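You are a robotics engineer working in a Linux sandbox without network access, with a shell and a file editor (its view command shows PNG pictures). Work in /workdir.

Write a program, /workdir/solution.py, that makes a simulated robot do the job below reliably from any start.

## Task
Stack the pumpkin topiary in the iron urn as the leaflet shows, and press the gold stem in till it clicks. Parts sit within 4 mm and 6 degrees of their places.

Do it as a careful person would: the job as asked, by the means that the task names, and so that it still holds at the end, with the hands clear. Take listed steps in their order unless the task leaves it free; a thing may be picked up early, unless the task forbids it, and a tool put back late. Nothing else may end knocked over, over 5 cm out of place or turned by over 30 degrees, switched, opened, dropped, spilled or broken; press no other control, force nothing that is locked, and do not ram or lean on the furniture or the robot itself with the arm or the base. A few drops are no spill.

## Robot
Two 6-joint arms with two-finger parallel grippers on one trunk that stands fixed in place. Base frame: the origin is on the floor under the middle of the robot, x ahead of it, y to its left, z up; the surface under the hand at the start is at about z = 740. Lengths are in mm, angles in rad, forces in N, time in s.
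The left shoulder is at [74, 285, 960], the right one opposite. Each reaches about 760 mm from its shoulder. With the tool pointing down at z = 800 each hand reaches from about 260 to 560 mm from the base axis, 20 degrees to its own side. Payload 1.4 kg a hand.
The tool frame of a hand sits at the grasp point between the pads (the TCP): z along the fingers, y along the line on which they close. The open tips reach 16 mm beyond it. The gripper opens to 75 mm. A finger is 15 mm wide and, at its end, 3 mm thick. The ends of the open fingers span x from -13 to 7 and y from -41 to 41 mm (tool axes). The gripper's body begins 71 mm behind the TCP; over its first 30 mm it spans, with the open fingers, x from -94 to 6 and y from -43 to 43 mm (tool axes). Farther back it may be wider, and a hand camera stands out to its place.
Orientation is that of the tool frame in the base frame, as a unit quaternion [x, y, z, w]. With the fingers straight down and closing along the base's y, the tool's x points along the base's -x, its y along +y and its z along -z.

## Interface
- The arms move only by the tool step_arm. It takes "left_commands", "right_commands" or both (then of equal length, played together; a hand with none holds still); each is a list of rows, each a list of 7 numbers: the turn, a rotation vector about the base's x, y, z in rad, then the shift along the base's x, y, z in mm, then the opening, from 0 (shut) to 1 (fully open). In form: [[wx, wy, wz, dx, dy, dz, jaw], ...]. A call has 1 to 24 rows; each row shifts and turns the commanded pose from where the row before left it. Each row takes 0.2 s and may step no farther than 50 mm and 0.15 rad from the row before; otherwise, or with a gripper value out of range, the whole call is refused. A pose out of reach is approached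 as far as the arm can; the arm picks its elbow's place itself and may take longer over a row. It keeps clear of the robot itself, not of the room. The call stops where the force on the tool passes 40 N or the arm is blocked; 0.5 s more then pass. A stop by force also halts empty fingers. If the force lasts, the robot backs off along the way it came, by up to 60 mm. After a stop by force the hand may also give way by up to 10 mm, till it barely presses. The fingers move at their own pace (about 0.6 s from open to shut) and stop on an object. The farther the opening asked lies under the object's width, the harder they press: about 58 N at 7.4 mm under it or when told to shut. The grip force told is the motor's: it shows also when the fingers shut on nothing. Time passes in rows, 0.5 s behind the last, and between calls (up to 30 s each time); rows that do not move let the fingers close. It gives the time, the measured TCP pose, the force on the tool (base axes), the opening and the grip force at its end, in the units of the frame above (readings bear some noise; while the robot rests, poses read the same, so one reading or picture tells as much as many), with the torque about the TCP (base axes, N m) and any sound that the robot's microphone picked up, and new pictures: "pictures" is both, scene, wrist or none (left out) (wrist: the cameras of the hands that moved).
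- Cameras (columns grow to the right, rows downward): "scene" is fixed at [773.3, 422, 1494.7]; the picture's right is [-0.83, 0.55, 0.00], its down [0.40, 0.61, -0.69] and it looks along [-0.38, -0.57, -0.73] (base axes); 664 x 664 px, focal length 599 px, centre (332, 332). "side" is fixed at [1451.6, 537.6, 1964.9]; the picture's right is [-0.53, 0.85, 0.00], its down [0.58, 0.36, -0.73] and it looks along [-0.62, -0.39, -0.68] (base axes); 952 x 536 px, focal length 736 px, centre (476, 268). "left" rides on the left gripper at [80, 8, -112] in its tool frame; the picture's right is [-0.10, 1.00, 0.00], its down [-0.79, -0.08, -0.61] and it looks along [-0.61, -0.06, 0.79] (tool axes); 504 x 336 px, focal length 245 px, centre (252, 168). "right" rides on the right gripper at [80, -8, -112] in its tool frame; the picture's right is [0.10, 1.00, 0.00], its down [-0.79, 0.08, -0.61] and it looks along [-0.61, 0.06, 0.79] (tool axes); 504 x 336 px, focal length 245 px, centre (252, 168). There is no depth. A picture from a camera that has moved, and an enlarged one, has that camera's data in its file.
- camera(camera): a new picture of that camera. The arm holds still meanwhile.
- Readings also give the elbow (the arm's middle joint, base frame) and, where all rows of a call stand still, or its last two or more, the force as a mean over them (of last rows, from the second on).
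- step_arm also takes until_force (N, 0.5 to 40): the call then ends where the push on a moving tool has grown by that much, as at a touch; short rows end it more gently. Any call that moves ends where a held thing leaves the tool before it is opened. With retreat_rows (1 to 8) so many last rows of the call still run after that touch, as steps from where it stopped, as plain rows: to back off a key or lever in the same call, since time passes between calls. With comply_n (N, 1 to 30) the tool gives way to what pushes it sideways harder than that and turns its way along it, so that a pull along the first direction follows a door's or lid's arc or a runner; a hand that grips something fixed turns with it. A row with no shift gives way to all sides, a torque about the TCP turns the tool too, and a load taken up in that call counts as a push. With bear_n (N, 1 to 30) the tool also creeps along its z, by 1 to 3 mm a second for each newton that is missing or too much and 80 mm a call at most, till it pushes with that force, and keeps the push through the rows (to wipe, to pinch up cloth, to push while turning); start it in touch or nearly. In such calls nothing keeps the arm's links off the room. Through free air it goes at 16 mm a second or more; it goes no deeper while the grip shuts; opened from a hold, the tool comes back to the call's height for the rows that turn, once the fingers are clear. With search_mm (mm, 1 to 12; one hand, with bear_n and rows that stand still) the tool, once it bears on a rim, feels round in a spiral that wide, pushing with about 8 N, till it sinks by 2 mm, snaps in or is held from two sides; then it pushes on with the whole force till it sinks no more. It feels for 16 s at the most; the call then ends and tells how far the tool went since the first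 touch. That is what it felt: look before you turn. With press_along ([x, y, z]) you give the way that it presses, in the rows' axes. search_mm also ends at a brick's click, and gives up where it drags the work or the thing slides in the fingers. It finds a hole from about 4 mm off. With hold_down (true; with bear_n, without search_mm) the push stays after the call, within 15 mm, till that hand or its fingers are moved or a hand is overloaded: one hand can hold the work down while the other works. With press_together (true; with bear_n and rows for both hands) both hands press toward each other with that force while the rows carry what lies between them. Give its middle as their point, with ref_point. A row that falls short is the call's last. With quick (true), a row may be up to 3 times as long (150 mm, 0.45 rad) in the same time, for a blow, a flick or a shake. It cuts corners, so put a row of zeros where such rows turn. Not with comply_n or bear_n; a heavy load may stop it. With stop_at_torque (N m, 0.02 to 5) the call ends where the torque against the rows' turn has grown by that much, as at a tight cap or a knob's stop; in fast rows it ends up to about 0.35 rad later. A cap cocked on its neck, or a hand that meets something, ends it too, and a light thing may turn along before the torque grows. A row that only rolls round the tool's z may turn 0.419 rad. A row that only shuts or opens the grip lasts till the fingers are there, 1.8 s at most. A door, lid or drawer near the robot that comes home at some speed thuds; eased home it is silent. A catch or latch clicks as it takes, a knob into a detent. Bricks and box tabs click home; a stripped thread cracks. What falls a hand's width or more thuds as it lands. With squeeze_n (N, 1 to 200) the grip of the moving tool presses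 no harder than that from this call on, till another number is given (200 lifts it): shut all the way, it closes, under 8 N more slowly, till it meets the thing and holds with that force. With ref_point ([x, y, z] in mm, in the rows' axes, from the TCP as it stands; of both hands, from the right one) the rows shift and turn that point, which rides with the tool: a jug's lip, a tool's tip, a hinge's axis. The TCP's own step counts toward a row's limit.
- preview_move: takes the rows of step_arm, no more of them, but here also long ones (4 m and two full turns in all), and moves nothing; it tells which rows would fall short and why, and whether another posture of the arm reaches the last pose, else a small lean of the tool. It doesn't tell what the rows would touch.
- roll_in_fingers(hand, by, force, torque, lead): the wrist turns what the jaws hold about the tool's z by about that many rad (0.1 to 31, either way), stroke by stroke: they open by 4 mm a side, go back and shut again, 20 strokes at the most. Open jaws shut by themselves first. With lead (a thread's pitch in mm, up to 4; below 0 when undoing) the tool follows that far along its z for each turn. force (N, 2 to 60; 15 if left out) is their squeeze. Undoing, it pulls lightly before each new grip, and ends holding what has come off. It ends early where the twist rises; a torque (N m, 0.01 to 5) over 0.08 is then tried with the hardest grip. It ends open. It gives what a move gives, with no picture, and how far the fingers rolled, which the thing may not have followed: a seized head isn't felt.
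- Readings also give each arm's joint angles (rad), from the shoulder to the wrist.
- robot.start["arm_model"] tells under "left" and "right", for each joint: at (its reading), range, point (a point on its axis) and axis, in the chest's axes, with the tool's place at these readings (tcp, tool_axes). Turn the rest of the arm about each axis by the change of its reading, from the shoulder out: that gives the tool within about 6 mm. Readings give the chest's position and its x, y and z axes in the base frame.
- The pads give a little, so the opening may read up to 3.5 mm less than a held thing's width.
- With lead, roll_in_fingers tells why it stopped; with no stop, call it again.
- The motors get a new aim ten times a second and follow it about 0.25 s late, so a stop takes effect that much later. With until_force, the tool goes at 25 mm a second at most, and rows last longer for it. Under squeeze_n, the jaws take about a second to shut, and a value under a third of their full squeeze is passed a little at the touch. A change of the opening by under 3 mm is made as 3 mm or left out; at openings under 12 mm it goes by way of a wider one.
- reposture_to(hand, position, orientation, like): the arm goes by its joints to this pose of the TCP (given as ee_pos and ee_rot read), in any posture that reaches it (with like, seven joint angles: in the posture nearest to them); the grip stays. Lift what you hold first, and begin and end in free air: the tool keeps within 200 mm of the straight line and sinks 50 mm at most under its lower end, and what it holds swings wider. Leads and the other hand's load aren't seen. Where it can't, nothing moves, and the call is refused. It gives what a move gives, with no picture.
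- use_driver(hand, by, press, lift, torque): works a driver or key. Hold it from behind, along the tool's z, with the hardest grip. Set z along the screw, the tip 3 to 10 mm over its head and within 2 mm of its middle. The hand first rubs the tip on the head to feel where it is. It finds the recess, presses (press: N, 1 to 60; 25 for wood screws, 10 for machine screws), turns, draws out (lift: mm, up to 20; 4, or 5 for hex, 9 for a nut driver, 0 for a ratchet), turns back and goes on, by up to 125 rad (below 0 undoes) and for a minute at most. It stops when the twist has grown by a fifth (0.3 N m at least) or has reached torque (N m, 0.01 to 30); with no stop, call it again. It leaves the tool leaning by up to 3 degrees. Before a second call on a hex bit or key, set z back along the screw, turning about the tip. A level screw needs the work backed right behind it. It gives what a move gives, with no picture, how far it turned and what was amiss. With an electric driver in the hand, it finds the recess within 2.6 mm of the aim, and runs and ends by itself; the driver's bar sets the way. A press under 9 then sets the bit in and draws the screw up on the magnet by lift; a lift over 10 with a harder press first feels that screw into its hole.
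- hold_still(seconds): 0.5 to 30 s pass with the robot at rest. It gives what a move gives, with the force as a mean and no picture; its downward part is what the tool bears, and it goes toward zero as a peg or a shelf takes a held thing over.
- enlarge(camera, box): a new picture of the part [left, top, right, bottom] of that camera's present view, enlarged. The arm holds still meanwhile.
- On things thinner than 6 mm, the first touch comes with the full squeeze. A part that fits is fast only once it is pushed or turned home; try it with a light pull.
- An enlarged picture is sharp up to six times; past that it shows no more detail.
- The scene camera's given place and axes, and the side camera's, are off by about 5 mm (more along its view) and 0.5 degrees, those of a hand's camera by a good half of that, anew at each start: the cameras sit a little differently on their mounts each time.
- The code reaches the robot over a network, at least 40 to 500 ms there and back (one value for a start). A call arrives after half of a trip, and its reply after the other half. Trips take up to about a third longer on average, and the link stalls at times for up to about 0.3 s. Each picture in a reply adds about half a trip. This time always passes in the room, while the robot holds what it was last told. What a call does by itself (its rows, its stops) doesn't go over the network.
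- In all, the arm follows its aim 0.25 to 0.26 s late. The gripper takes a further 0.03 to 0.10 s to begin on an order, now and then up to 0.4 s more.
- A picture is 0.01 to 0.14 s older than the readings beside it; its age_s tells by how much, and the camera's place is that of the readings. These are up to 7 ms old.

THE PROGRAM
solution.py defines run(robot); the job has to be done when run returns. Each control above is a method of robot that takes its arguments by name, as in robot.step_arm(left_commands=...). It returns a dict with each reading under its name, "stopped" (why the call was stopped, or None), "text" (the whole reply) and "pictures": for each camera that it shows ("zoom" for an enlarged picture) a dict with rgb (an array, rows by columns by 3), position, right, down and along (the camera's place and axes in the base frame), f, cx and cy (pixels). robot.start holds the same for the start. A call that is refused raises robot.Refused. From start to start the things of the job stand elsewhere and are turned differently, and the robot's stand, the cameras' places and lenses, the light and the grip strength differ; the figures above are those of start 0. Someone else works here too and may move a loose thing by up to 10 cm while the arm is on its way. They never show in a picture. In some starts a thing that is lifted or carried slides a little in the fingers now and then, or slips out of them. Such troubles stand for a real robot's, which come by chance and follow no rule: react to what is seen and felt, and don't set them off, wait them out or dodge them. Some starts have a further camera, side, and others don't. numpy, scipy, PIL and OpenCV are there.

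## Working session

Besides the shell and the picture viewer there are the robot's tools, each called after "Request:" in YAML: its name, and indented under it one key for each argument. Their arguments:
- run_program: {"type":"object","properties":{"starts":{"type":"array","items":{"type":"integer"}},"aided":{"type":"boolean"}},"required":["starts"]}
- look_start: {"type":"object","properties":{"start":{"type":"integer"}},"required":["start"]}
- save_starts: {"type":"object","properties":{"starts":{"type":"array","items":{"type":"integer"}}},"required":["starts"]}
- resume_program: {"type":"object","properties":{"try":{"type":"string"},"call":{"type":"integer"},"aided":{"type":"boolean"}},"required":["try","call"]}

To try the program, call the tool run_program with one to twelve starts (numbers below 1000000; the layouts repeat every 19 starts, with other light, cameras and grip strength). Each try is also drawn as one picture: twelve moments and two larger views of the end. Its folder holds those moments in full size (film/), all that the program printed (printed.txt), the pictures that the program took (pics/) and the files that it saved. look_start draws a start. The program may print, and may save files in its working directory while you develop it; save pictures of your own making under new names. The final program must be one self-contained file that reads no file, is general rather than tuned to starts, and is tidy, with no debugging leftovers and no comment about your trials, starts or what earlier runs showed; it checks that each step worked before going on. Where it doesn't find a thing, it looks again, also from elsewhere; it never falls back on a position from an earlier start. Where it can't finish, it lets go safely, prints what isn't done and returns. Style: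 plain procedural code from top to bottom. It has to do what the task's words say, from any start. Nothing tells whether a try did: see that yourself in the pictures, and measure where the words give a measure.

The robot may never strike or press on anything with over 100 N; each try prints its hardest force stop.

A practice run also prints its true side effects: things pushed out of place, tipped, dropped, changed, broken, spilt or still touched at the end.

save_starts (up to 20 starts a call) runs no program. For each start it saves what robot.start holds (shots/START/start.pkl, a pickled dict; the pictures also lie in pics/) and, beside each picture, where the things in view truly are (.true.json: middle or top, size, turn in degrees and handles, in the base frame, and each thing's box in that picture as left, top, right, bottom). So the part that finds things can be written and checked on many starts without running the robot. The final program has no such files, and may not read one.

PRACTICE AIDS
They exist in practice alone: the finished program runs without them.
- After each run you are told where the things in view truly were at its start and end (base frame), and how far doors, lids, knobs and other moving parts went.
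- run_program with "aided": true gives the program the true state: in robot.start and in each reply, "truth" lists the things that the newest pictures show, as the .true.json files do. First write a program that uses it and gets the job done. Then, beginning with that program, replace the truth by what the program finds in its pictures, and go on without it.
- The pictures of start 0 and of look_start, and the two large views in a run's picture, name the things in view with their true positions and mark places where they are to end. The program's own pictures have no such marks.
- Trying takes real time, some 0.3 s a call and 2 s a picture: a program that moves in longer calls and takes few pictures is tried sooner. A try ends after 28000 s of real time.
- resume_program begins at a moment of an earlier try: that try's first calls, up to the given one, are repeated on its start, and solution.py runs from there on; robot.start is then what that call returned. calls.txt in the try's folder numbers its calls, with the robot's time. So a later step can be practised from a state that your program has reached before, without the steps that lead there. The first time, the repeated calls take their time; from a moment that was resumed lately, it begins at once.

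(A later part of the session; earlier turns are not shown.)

View /workdir/v/sc0.png

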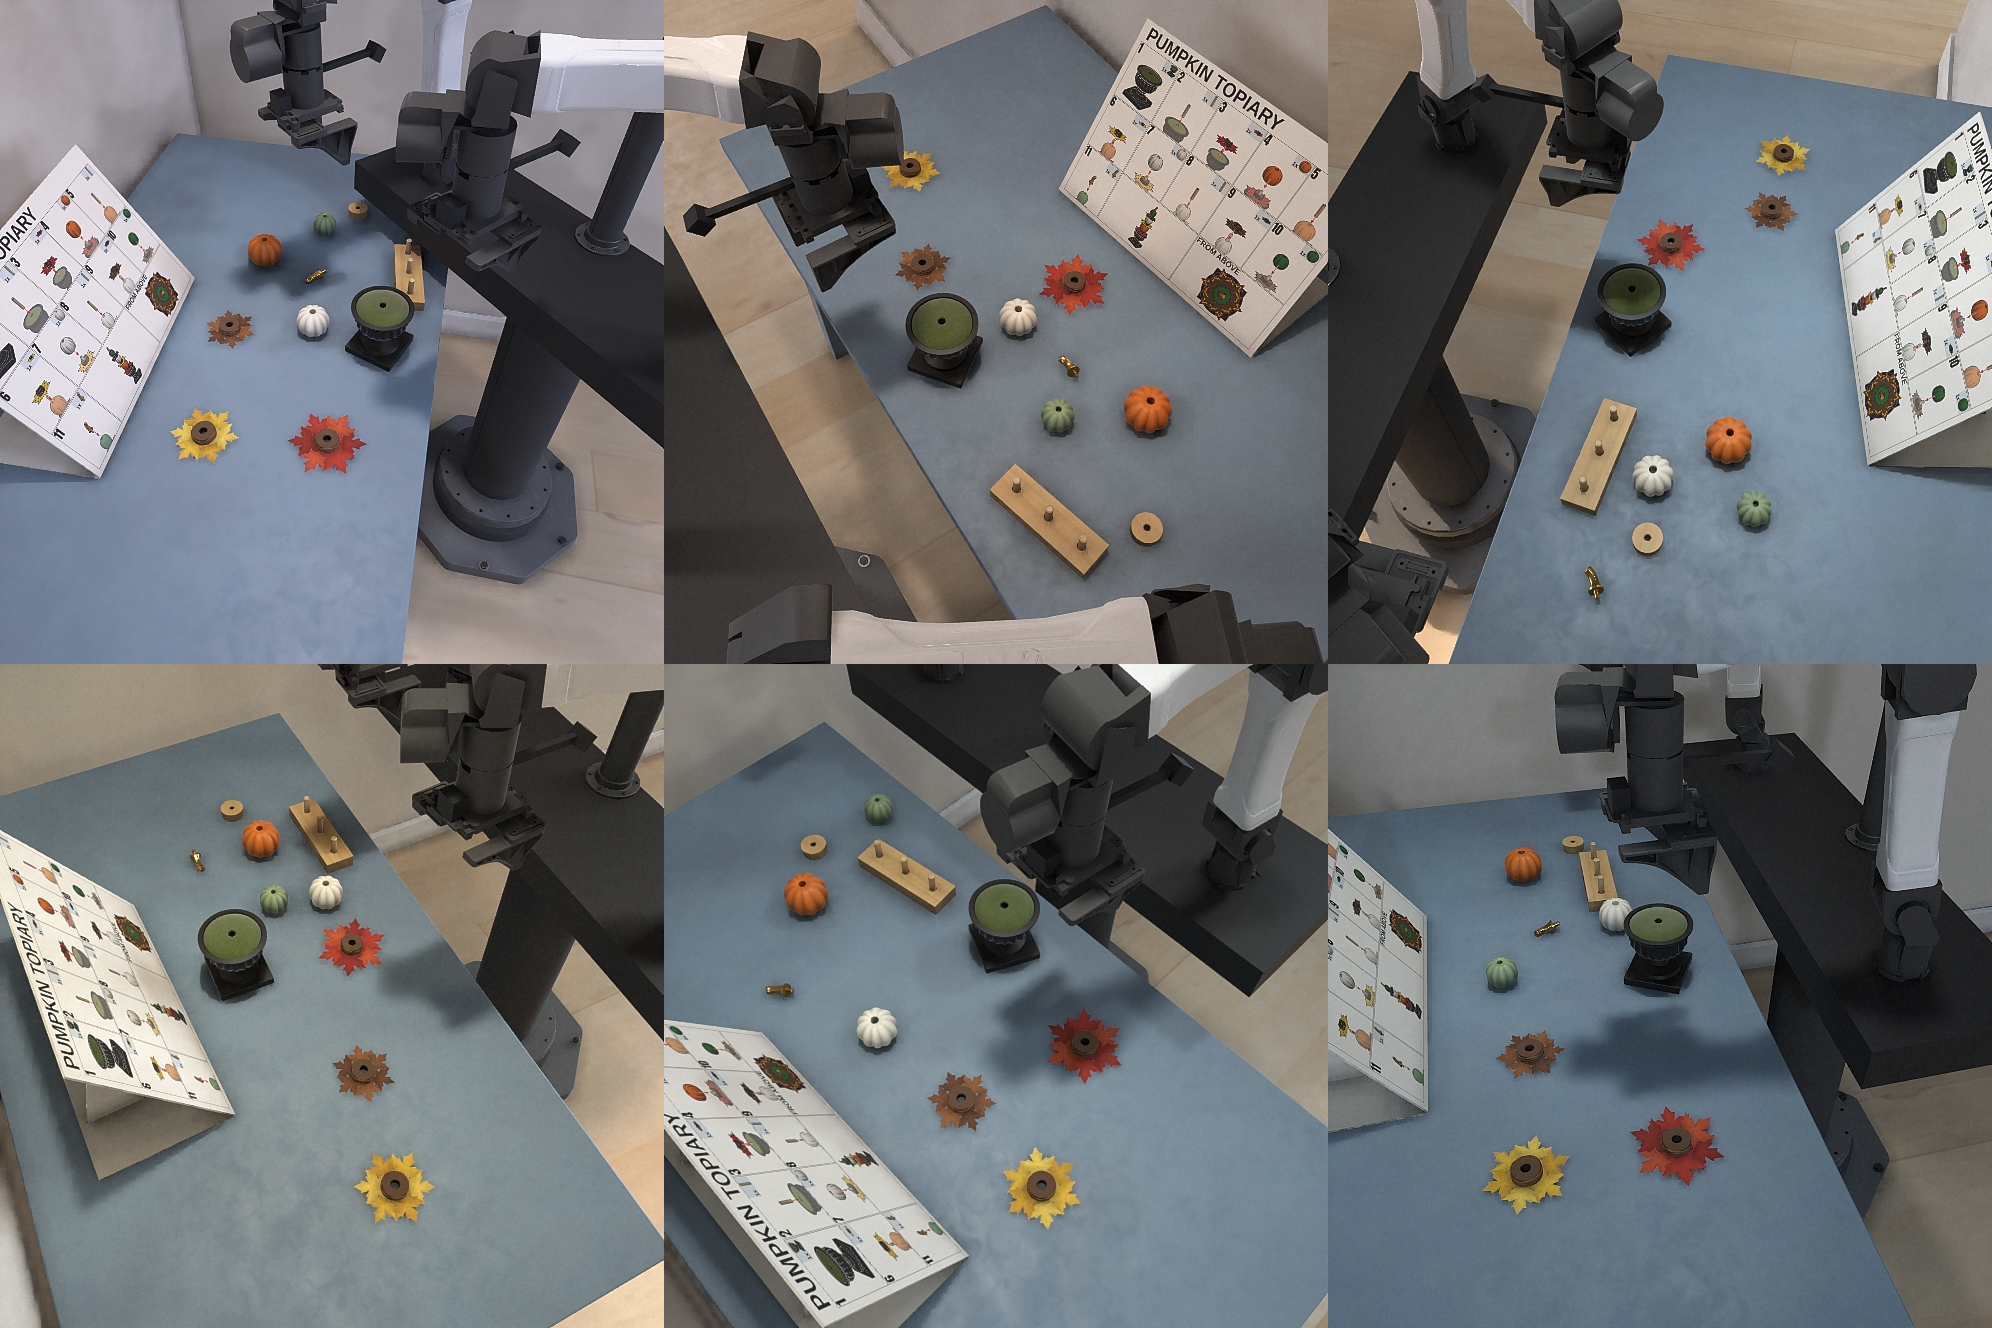

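View /workdir/v/sc1.png

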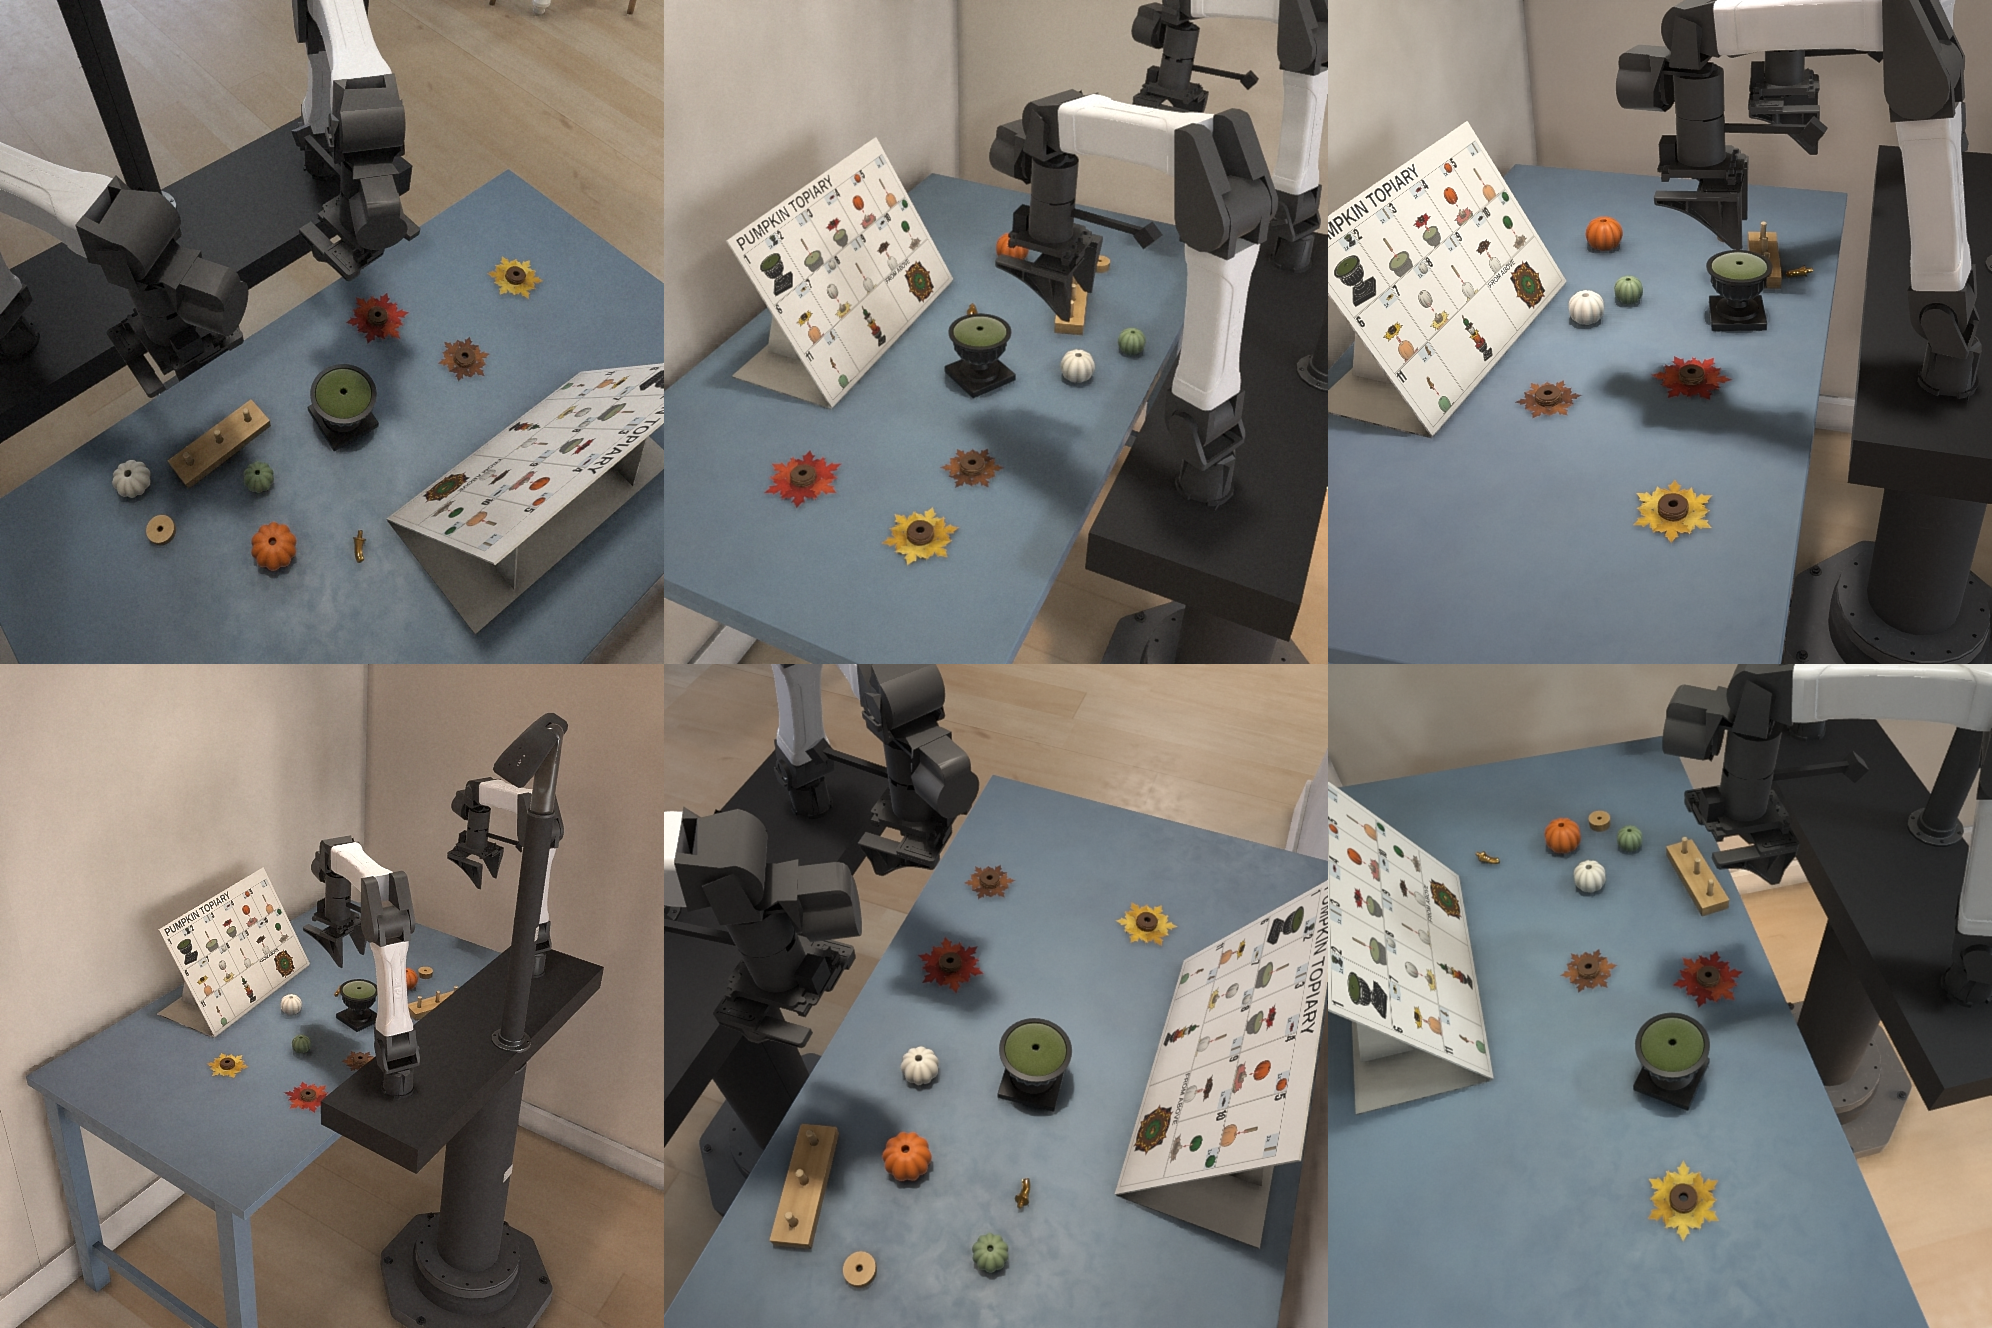

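View /workdir/v/sc2.png

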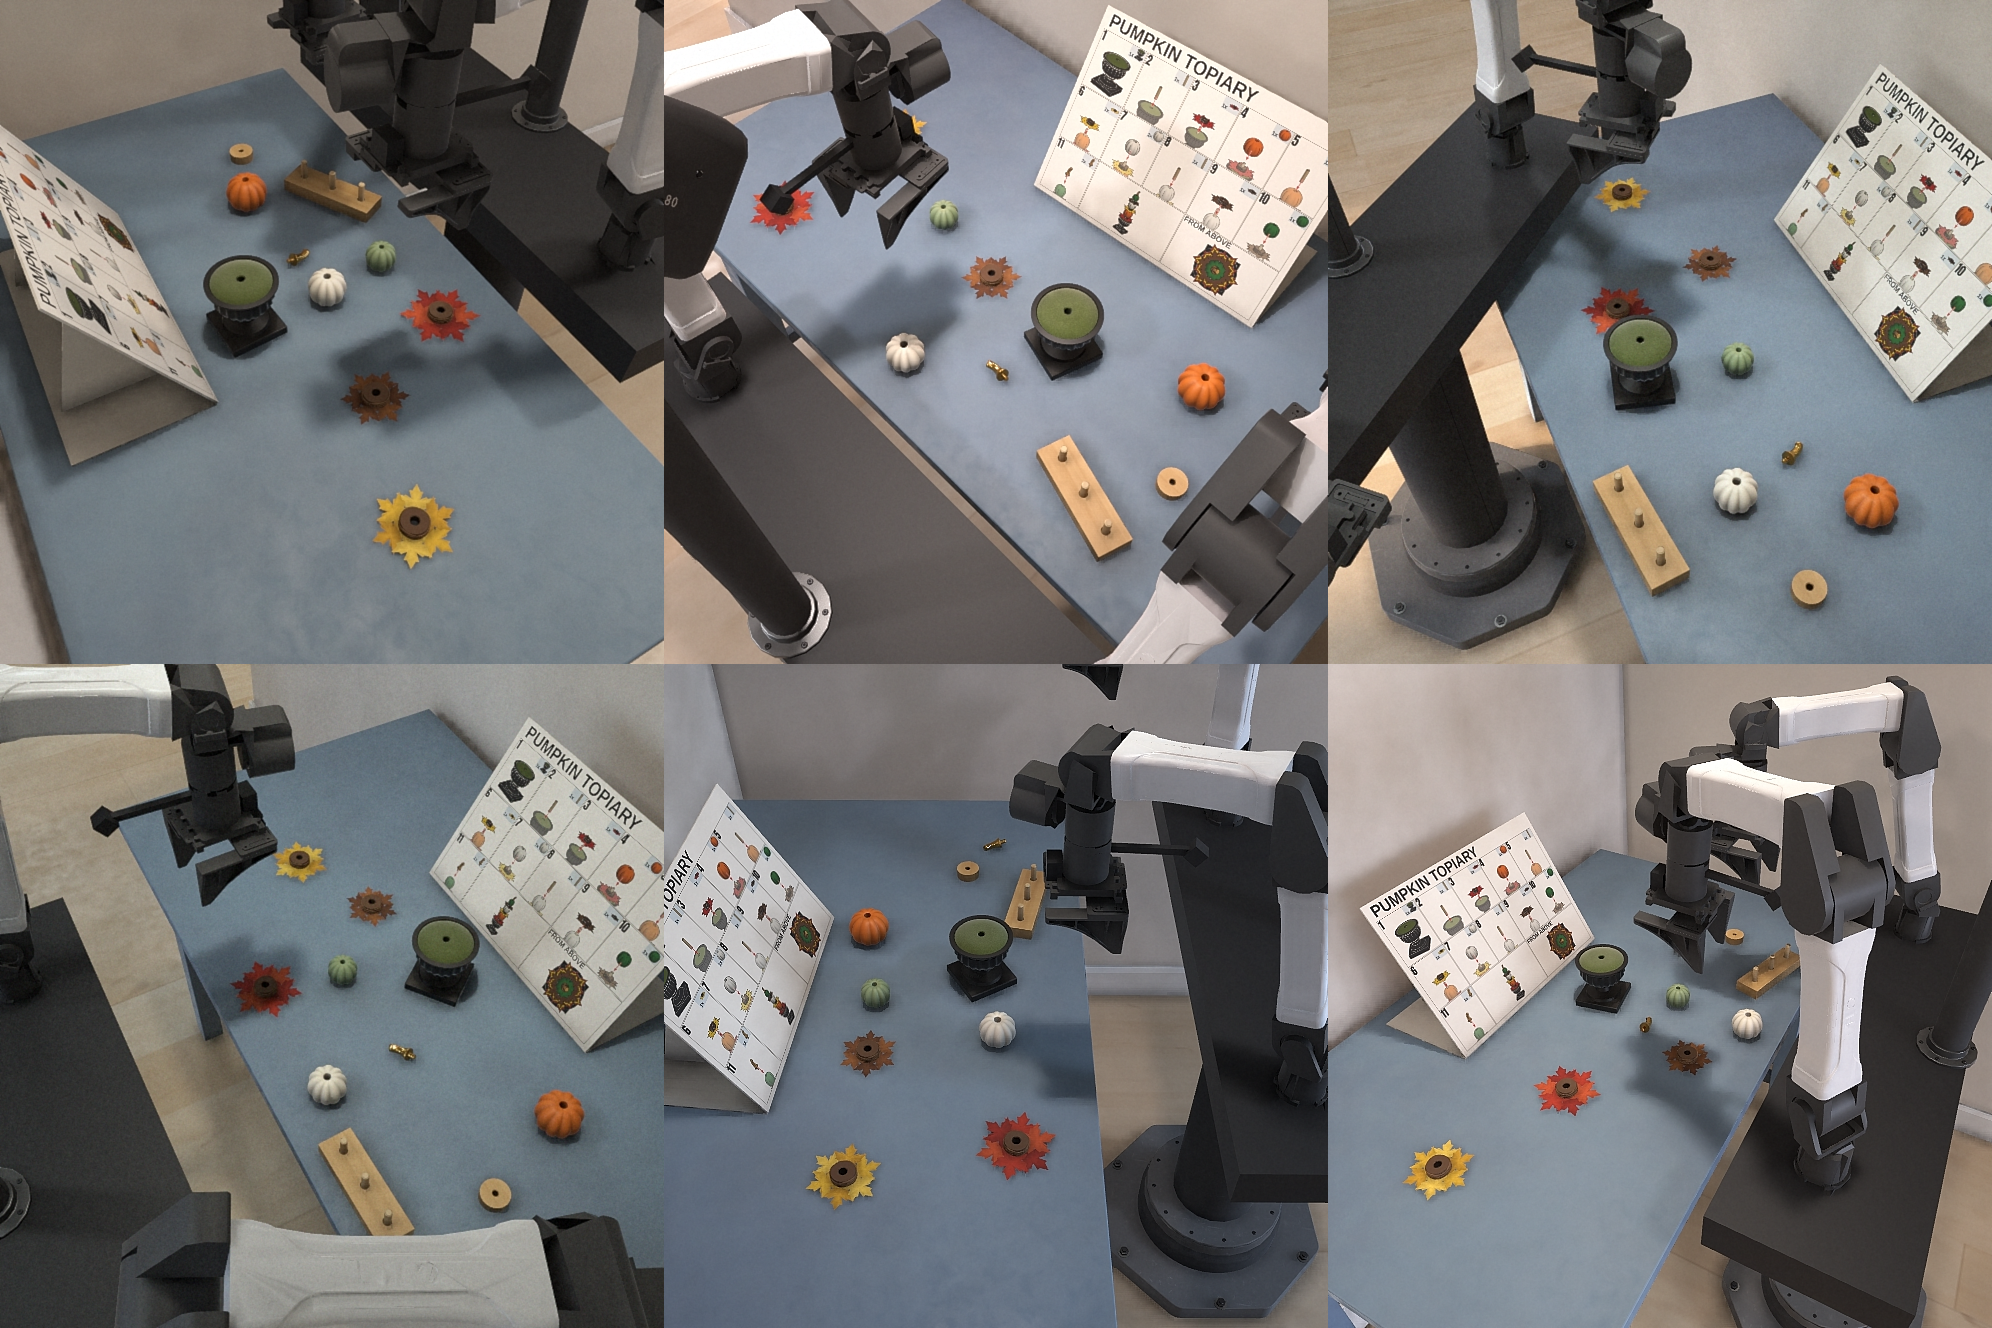

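```bash
cd /workdir; cat > solution.py <<'E'
import numpy as np, pickle
from PIL import Image
def run(robot):
    print(robot.start.keys())
    print(robot.start['truth'])
    out=[]
    def z(name,cam,box):
        r=robot.enlarge(camera=cam,box=[int(b) for b in box])
        p=r['pictures']['zoom']
        print(name,{k:v for k,v in p.items() if k!='rgb'},p['rgb'].shape)
        Image.fromarray(p['rgb']).save(name+'.png')
    z('leaf_a','scene',[365,0,664,330])
    z('leaf_b','scene',[390,30,560,200])
    z('leaf_c','scene',[500,100,664,270])
    z('leaf_d','scene',[370,120,540,290])
    z('leaf_e','scene',[495,200,605,310])
    z('stem','scene',[280,315,390,425])
    z('urn','scene',[350,275,460,385])
    z('holder','scene',[355,430,485,560])
    z('orange','scene',[485,335,595,445])
    z('brown','scene',[275,220,385,330])
    z('rest','scene',[455,430,565,540])
    z('wr','right',[168,112,336,224])
E
```

```text
(no output)
```

Request:
run_program:
  starts: [13]
  aided: true

```text
start 13: the program ran to its end; ended at 4 s after 12 calls; force stops 0; side effects: none; picture: runs/002_start13/film.png
truly, at the start (base frame, mm): iron topiary urn middle [464.0, 65.0, 789.0], turned 163.0 degrees; dowel middle [329.0, -58.0, 769.0], turned -108.0 degrees; red leaf collar middle [334.0, 564.0, 747.0], turned 169.0 degrees; large orange stacking pumpkin middle [543.0, -121.0, 766.0], turned -105.0 degrees; dowel middle [313.0, -110.0, 769.0], turned -108.0 degrees; yellow leaf collar middle [584.0, 567.0, 747.0], turned 153.0 degrees; medium white stacking pumpkin middle [288.0, 208.0, 763.0], turned -127.0 degrees; dowel middle [296.0, -163.0, 769.0], turned -108.0 degrees; brown leaf collar middle [478.0, 227.0, 747.0], turned -104.0 degrees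; small green stacking pumpkin middle [501.0, 357.0, 760.0], turned 15.0 degrees; gold stem middle [367.0, 103.0, 748.0], turned 159.0 degrees; stem rest middle [410.0, -180.0, 748.0], turned -90.0 degrees; dowel holder middle [313.0, -110.0, 751.0], turned -108.0 degrees
truly, at the end (base frame, mm): iron topiary urn middle [464.0, 65.0, 789.0], turned 163.0 degrees; dowel middle [329.0, -58.0, 769.0], turned -108.0 degrees; red leaf collar middle [334.0, 564.0, 747.0], turned 169.0 degrees; large orange stacking pumpkin middle [543.0, -121.0, 766.0], turned -105.0 degrees; dowel middle [313.0, -110.0, 769.0], turned -108.0 degrees; yellow leaf collar middle [584.0, 567.0, 747.0], turned 153.0 degrees; medium white stacking pumpkin middle [288.0, 208.0, 763.0], turned -127.0 degrees; dowel middle [296.0, -163.0, 769.0], turned -108.0 degrees; brown leaf collar middle [478.0, 227.0, 747.0], turned -104.0 degrees; small green stacking pumpkin middle [501.0, 357.0, 760.0], turned 15.0 degrees; gold stem middle [367.0, 103.0, 748.0], turned 159.0 degrees; stem rest middle [410.0, -180.0, 748.0], turned -90.0 degrees; dowel holder middle [313.0, -110.0, 751.0], turned -108.0 degrees
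'right': array([ 0.7166, -0.6975,  0.    ]), 'down': array([-0.5865, -0.6026, -0.5412]), 'along': array([ 0.3775,  0.3878, -0.8409]), 'f': 3208.2, 'cx': -632.8, 'cy': 906.2, 'age_s': 0.041} (664, 664, 3)
leaf_d {'position': array([ -42.5, -298.8, 1771. ]), 'right': array([ 0.7166, -0.6975,  0.    ]), 'down': array([-0.5865, -0.6026, -0.5412]), 'along': array([ 0.3775,  0.3878, -0.8409]), 'f': 3208.2, 'cx': -148.4, 'cy': 828.0, 'age_s': 0.029} (664, 664, 3)
leaf_e {'position': array([ -42.5, -298.8, 1771. ]), 'right': array([ 0.7166, -0.6975,  0.    ]), 'down': array([-0.5865, -0.6026, -0.5412]), 'along': array([ 0.3775,  0.3878, -0.8409]), 'f': 4958.1, 'cx': -983.9, 'cy': 796.8, 'age_s': 0.027} (664, 664, 3)
stem {'position': array([ -42.5, -298.8, 1771. ]), 'right': array([ 0.7166, -0.6975,  0.    ]), 'down': array([-0.5865, -0.6026, -0.5412]), 'along': array([ 0.3775,  0.3878, -0.8409]), 'f': 4958.1, 'cx': 313.9, 'cy': 102.6, 'age_s': 0.024} (664, 664, 3)
urn {'position': array([ -42.5, -298.8, 1771. ]), 'right': array([ 0.7166, -0.6975,  0.    ]), 'down': array([-0.5865, -0.6026, -0.5412]), 'along': array([ 0.3775,  0.3878, -0.8409]), 'f': 4958.1, 'cx': -108.7, 'cy': 344.1, 'age_s': 0.052} (664, 664, 3)
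holder {'position': array([ -42.5, -298.8, 1771. ]), 'right': array([ 0.7166, -0.6975,  0.    ]), 'down': array([-0.5865, -0.6026, -0.5412]), 'along': array([ 0.3775,  0.3878, -0.8409]), 'f': 4195.3, 'cx': -117.5, 'cy': -500.6, 'age_s': 0.024} (664, 664, 3)
orange {'position': array([ -42.5, -298.8, 1771. ]), 'right': array([ 0.7166, -0.6975,  0.    ]), 'down': array([-0.5865, -0.6026, -0.5412]), 'along': array([ 0.3775,  0.3878, -0.8409]), 'f': 4958.1, 'cx': -923.6, 'cy': -18.1, 'age_s': 0.038} (664, 664, 3)
brown {'position': array([ -42.5, -298.8, 1771. ]), 'right': array([ 0.7166, -0.6975,  0.    ]), 'down': array([-0.5865, -0.6026, -0.5412]), 'along': array([ 0.3775,  0.3878, -0.8409]), 'f': 4958.1, 'cx': 344.1, 'cy': 676.1, 'age_s': 0.053} (664, 664, 3)
rest {'position': array([ -42.5, -298.8, 1771. ]), 'right': array([ 0.7166, -0.6975,  0.    ]), 'down': array([-0.5865, -0.6026, -0.5412]), 'along': array([ 0.3775,  0.3878, -0.8409]), 'f': 4958.1, 'cx': -742.5, 'cy': -591.6, 'age_s': 0.044} (664, 664, 3)
wr {'position': array([ 317.1, -307.8,  994.8]), 'right': array([-0.099 ,  0.9951,  0.0102]), 'down': array([0.7837, 0.0717, 0.6169]), 'along': array([ 0.6131,  0.069 , -0.787 ]), 'f': 734.8, 'cx': 252.0, 'cy': 168.0, 'age_s': 0.033} (336, 504, 3)
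```

```bash
cd /workdir; ls -R runs/002_start13 | head -60; head -c 1500 runs/002_start13/printed.txt; cat runs/002_start13/calls.txt
```

```text
runs/002_start13:
brown.png
calls.txt
film
film.png
holder.png
leaf_a.png
leaf_b.png
leaf_c.png
leaf_d.png
leaf_e.png
orange.png
pics
printed.txt
rest.png
solution.py
stem.png
urn.png
wr.png

runs/002_start13/film:
00_0s.png
01_0s.png
02_0s.png
03_0s.png
04_0s.png
05_0s.png
06_4s.png
07_4s.png
08_4s.png
09_4s.png
10_4s.png
11_4s.png

runs/002_start13/pics:
000_left.json
000_left.png
000_right.json
000_right.png
000_scene.json
000_scene.png
000_side.json
000_side.png
001_zoom.json
001_zoom.png
002_zoom.json
002_zoom.png
003_zoom.json
003_zoom.png
004_zoom.json
004_zoom.png
005_zoom.json
005_zoom.png
006_zoom.json
006_zoom.png
007_zoom.json
007_zoom.png
008_zoom.json
008_zoom.png
009_zoom.json
dict_keys(['stopped', 'text', 'time', 'left_ee_pos', 'left_ee_rot', 'left_ft_force', 'left_ft_torque', 'left_opening', 'left_grip_force', 'left_joint angles', 'left_elbow', 'right_ee_pos', 'right_ee_rot', 'right_ft_force', 'right_ft_torque', 'right_opening', 'right_grip_force', 'right_joint angles', 'right_elbow', 'chest position', 'chest axes', 'truth', 'pictures', 'arm_model'])
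[{'name': 'iron topiary urn', 'centre': [464.0, 65.0, 789.0], 'size': [100.0, 100.0, 98.0], 'yaw': 163.0, 'tilt': 0, 'foot_top_z': [740.0, 838.0]}, {'name': 'dowel', 'centre': [329.0, -58.0, 769.0], 'size': [10.0, 10.0, 47.0], 'yaw': -108.0, 'tilt': 0, 'foot_top_z': [746.0, 793.0]}, {'name': 'red leaf collar', 'centre': [334.0, 564.0, 747.0], 'size': [118.0, 102.0, 14.0], 'yaw': 169.0, 'tilt': 0, 'foot_top_z': [740.0, 754.0]}, {'name': 'large orange stacking pumpkin', 'centre': [543.0, -121.0, 766.0], 'size': [65.0, 65.0, 52.0], 'yaw': -105.0, 'tilt': 0, 'foot_top_z': [740.0, 792.0]}, {'name': 'dowel', 'centre': [313.0, -110.0, 769.0], 'size': [10.0, 10.0, 47.0], 'yaw': -108.0, 'tilt': 0, 'foot_top_z': [746.0, 793.0]}, {'name': 'yellow leaf collar', 'centre': [584.0, 567.0, 747.0], 'size': [106.0, 92.0, 14.0], 'yaw': 153.0, 'tilt': 0, 'foot_top_z': [740.0, 754.0]}, {'name': 'medium white stacking pumpkin', 'centre': [288.0, 208.0, 763.0], 'size': [55.0, 55.0, 46.0], 'yaw': -127.0, 'tilt': 0, 'foot_top_z': [740.0, 786.0]}, {'name': 'dowel', 'centre': [296.0, -163.0, 769.0], 'size': [10.0, 10.0, 47.0],1 0.1 s enlarge
2 0.4 s enlarge
3 0.7 s enlarge
4 1.0 s enlarge
5 1.4 s enlarge
6 1.7 s enlarge
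7 2.0 s enlarge
8 2.4 s enlarge
9 2.8 s enlarge
10 3.2 s enlarge
11 3.6 s enlarge
12 4.0 s enlarge
```

```bash
cd /workdir; cat > dev/m.py <<'E'
import sys,cv2,numpy as np
# montage: out cols size files...
out,cols,w=sys.argv[1],int(sys.argv[2]),int(sys.argv[3])
ims=[cv2.imread(f) for f in sys.argv[4:]]
ims=[cv2.resize(i,(w,int(i.shape[0]*w/i.shape[1])),interpolation=cv2.INTER_AREA if i.shape[1]>w else cv2.INTER_CUBIC) for i in ims]
h=max(i.shape[0] for i in ims)
ims=[np.pad(i,((0,h-i.shape[0]),(0,0),(0,0))) for i in ims]
while len(ims)%cols: ims.append(np.zeros_like(ims[0]))
cv2.imwrite(out,np.vstack([np.hstack(ims[k:k+cols]) for k in range(0,len(ims),cols)]))
E
cd runs/002_start13; python3 ../../dev/m.py ../../v/a.png 2 664 leaf_b.png leaf_c.png leaf_d.png leaf_e.png;  python3 ../../dev/m.py ../../v/b.png 3 600 stem.png urn.png holder.png orange.png brown.png rest.png
```

```text
(no output)
```

View /workdir/v/a.png

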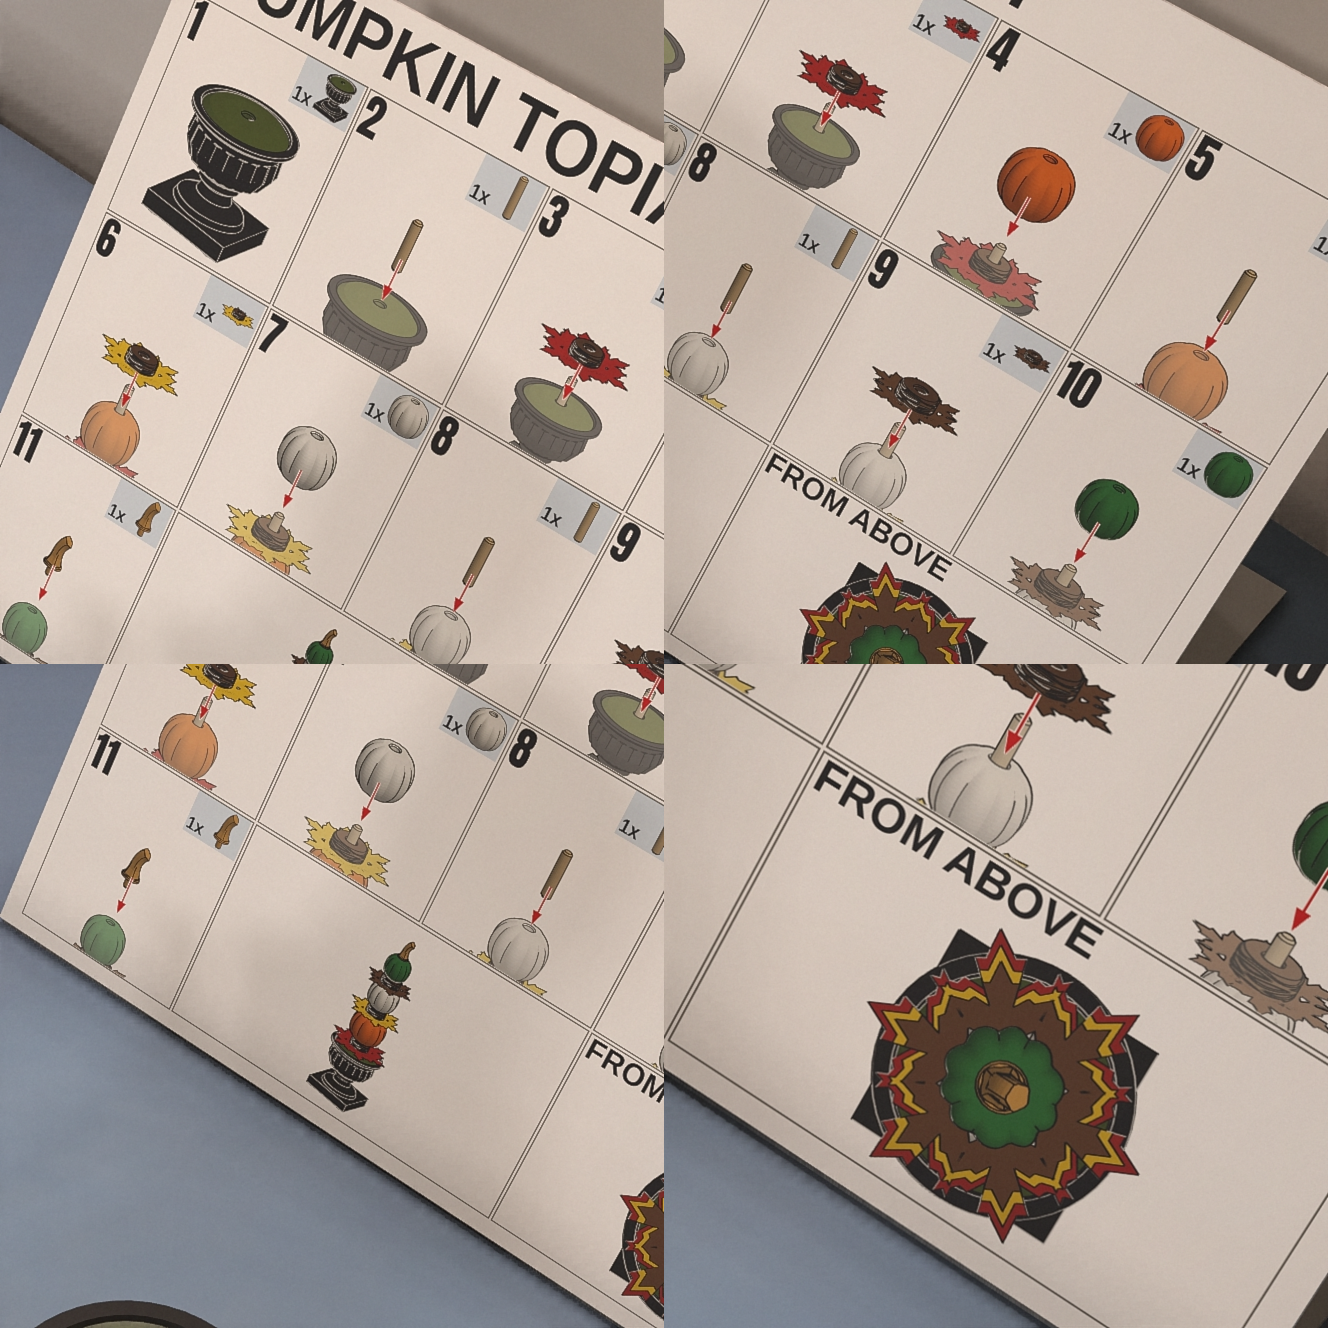

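View /workdir/v/b.png

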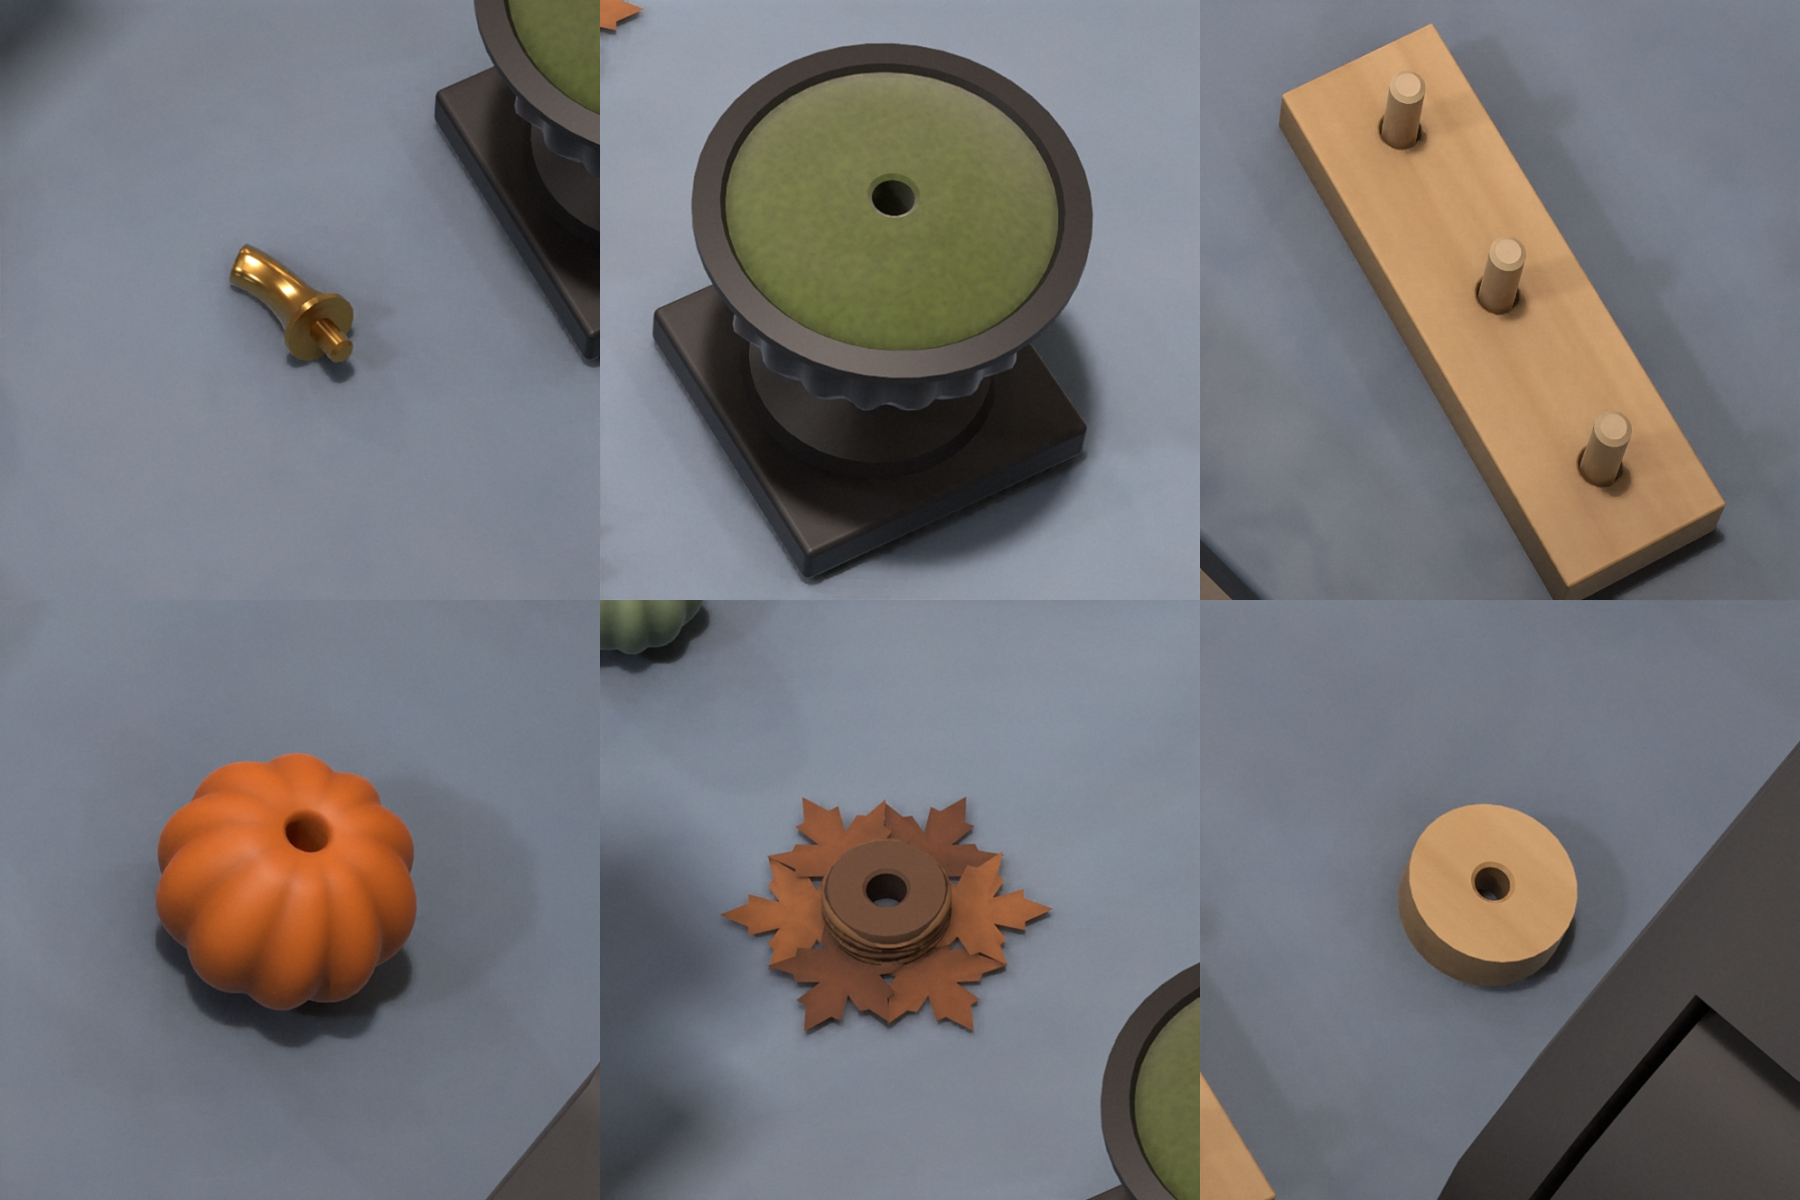

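```bash
cd /workdir; cat runs/002_start13/pics/000_left.json; echo; ls runs/002_start13/pics | grep -c true; cat > dev/am.py <<'E'
import pickle,numpy as np
from scipy.spatial.transform import Rotation as Rot
np.set_printoptions(precision=3,suppress=True,linewidth=200)
for s in [0,1,5,13]:
    d=pickle.load(open(f'shots/{s}/start.pkl','rb'))
    for h in ['left','right']:
        m=d['arm_model'][h]
        q0=np.array(m['at']); P=np.array(m['point']); A=np.array(m['axis'])
        qz=np.array([0,0,0,np.pi/2,np.pi/2,np.pi/2,0])
        T=np.eye(4); pts=[];axs=[]
        for i in range(7):
            if i==2: continue
            pts.append(T[:3,:3]@P[i]+T[:3,3]); axs.append(T[:3,:3]@A[i])
            R=Rot.from_rotvec(A[i]/np.linalg.norm(A[i])*(qz[i]-q0[i])).as_matrix()
            S=np.eye(4);S[:3,:3]=R;S[:3,3]=P[i]-R@P[i];T=T@S
        print(s,h,np.array(pts).ravel());print('   ',np.array(axs).ravel());print('   ',T[:3,:3]@m['tcp']+T[:3,3],(T[:3,:3]@np.array(m['tool_axes']).T).ravel())
        p=d['pictures'][h];R=Rot.from_quat(d[h+'_ee_rot']).as_matrix()
        print('    cam',R.T@(p['position']-d[h+'_ee_pos']),R.T@p['right'],R.T@p['down'],R.T@p['along'])
E
python3 dev/am.py
```

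```text
{"position": [215.9, 267.4, 1116.0], "right": [0.0992, 0.995, 0.002], "down": [0.7943, -0.0804, 0.6022], "along": [0.5994, -0.0582, -0.7984], "f": 244.9, "cx": 252.0, "cy": 168.0, "age_s": 0.04}
0
0 left [ 60.    300.    -40.9    79.958 299.956   0.     80.042 300.013 263.985 325.036 299.985 324.038 364.509 300.033 249.979 325.033 299.965 214.736]
    [ 0.  0. -1. -0.  1.  0. -0.  1. -0. -0.  1. -0.  1.  0. -0.  0. -0.  1.]
    [281.039 299.975  83.73 ] [-1.  0. -0.  0.  1.  0.  0.  0. -1.]
    cam [  79.973    7.852 -111.391] [-0.095  0.996  0.001] [-0.787 -0.075 -0.612] [-0.609 -0.058  0.791]
0 right [  60.    -300.     -40.9     80.    -300.014    0.      80.012 -299.929  264.028  324.954 -300.005  323.983  364.489 -299.933  250.049  325.058 -300.003  214.683]
    [ 0.  0.  1. -0.  1.  0. -0.  1.  0. -0.  1.  0. -1. -0. -0.  0. -0. -1.]
    [ 281.044 -300.042   83.72 ] [-1. -0.  0. -0.  1. -0. -0. -0. -1.]
    cam [  80.632   -8.448 -111.316] [ 0.097  0.995 -0.001] [-0.788  0.077 -0.611] [-0.608  0.06   0.791]
1 left [ 60.    300.    -40.9    79.953 299.987   0.     80.04  299.953 264.054 325.073 299.976 324.026 364.493 299.992 250.029 324.992 300.001 214.706]
    [ 0.  0. -1. -0.  1.  0. -0.  1.  0. -0.  1.  0.  1. -0. -0.  0.  0.  1.]
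    [280.978 300.026  83.712] [-1. -0. -0. -0.  1. -0.  0. -0. -1.]
    cam [  79.861    8.012 -111.648] [-0.098  0.995  0.   ] [-0.788 -0.077 -0.611] [-0.608 -0.06   0.792]
1 right [  60.    -300.     -40.9     80.    -299.989    0.      79.986 -300.016  264.012  324.991 -299.963  323.989  364.534 -299.982  249.97   324.975 -299.999  214.685]
    [ 0.  0.  1. -0.  1.  0. -0.  1.  0. -0.  1.  0. -1. -0.  0.  0. -0. -1.]
    [ 280.972 -300.048   83.712] [-1. -0.  0. -0.  1. -0. -0. -0. -1.]
    cam [  79.529   -6.933 -111.557] [0.099 0.995 0.001] [-0.788  0.079 -0.611] [-0.608  0.059  0.792]
5 left [ 60.    300.    -40.9    79.99  300.005   0.     79.977 299.973 264.015 325.006 299.945 324.026 364.471 299.964 249.971 325.027 299.951 214.726]
    [ 0.  0. -1.  0.  1.  0.  0.  1.  0.  0.  1.  0.  1. -0.  0.  0. -0.  1.]
    [281.036 299.984  83.722] [-1. -0. -0. -0.  1.  0.  0.  0. -1.]
    cam [  80.177    8.146 -111.629] [-0.099  0.995  0.001] [-0.786 -0.077 -0.613] [-0.61  -0.061  0.79 ]
5 right [  60.    -300.     -40.9     79.945 -299.952    0.      79.974 -300.023  263.992  324.969 -299.939  324.041  364.529 -300.008  250.045  324.978 -300.011  214.739]
    [ 0.  0.  1. -0.  1.  0. -0.  1. -0. -0.  1.  0. -1. -0.  0. -0.  0. -1.]
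    [ 280.958 -300.038   83.672] [-1. -0. -0.  0.  1.  0.  0.  0. -1.]
    cam [  79.01    -7.476 -111.674] [0.097 0.995 0.001] [-0.786  0.077 -0.613] [-0.61   0.059  0.79 ]
13 left [ 60.    300.    -40.9    80.011 299.985  -0.     79.975 299.978 264.027 325.009 299.945 324.023 364.508 299.981 250.001 324.99  300.03  214.711]
    [ 0.  0. -1. -0.  1.  0. -0.  1. -0. -0.  1. -0.  1.  0.  0. -0. -0.  1.]
    [280.966 299.964  83.664] [-1. -0.  0.  0.  1.  0. -0. -0. -1.]
    cam [  79.984    7.69  -111.461] [-0.097  0.995  0.001] [-0.786 -0.076 -0.614] [-0.611 -0.06   0.79 ]
13 right [  60.    -300.     -40.9     80.    -299.941    0.      79.979 -299.994  263.95   325.039 -299.975  324.015  364.52  -299.957  249.998  325.014 -299.993  214.712]
    [ 0.  0.  1. -0.  1.  0. -0.  1. -0. -0.  1. -0. -1. -0. -0.  0. -0. -1.]
    [ 281.022 -299.993   83.735] [-1. -0.  0. -0.  1. -0. -0. -0. -1.]
    cam [  80.67    -7.003 -111.517] [0.097 0.995 0.002] [-0.786  0.078 -0.613] [-0.61   0.058  0.79 ]
```

Request:
save_starts:
  starts: [19,20,21,22,23,24,25,26,27,28,29,30,31,32,33,34,35,36,37]

```text
shots/19: start.pkl, pics/000_scene.true.json, pics/000_right.true.json, pics/000_left.true.json, pics/000_side.true.json
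shots/20: start.pkl, pics/000_scene.true.json, pics/000_right.true.json, pics/000_left.true.json, pics/000_side.true.json
shots/21: start.pkl, pics/000_scene.true.json, pics/000_right.true.json, pics/000_left.true.json, pics/000_side.true.json
shots/22: start.pkl, pics/000_scene.true.json, pics/000_right.true.json, pics/000_left.true.json, pics/000_side.true.json
shots/23: start.pkl, pics/000_scene.true.json, pics/000_right.true.json, pics/000_left.true.json, pics/000_side.true.json
shots/24: start.pkl, pics/000_scene.true.json, pics/000_right.true.json, pics/000_left.true.json, pics/000_side.true.json
shots/25: start.pkl, pics/000_scene.true.json, pics/000_right.true.json, pics/000_left.true.json, pics/000_side.true.json
shots/26: start.pkl, pics/000_scene.true.json, pics/000_right.true.json, pics/000_left.true.json, pics/000_side.true.json
shots/27: start.pkl, pics/000_scene.true.json, pics/000_right.true.json, pics/000_left.true.json, pics/000_side.true.json
shots/28: start.pkl, pics/000_scene.true.json, pics/000_right.true.json, pics/000_left.true.json, pics/000_side.true.json
shots/29: start.pkl, pics/000_scene.true.json, pics/000_right.true.json, pics/000_left.true.json, pics/000_side.true.json
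shots/30: start.pkl, pics/000_scene.true.json, pics/000_right.true.json, pics/000_left.true.json, pics/000_side.true.json
shots/31: start.pkl, pics/000_scene.true.json, pics/000_right.true.json, pics/000_left.true.json, pics/000_side.true.json
shots/32: start.pkl, pics/000_scene.true.json, pics/000_right.true.json, pics/000_left.true.json, pics/000_side.true.json
shots/33: start.pkl, pics/000_scene.true.json, pics/000_right.true.json, pics/000_left.true.json, pics/000_side.true.json
shots/34: start.pkl, pics/000_scene.true.json, pics/000_right.true.json, pics/000_left.true.json, pics/000_side.true.json
shots/35: start.pkl, pics/000_scene.true.json, pics/000_right.true.json, pics/000_left.true.json, pics/000_side.true.json
shots/36: start.pkl, pics/000_scene.true.json, pics/000_right.true.json, pics/000_left.true.json, pics/000_side.true.json
shots/37: start.pkl, pics/000_scene.true.json, pics/000_right.true.json, pics/000_left.true.json, pics/000_side.true.json
```

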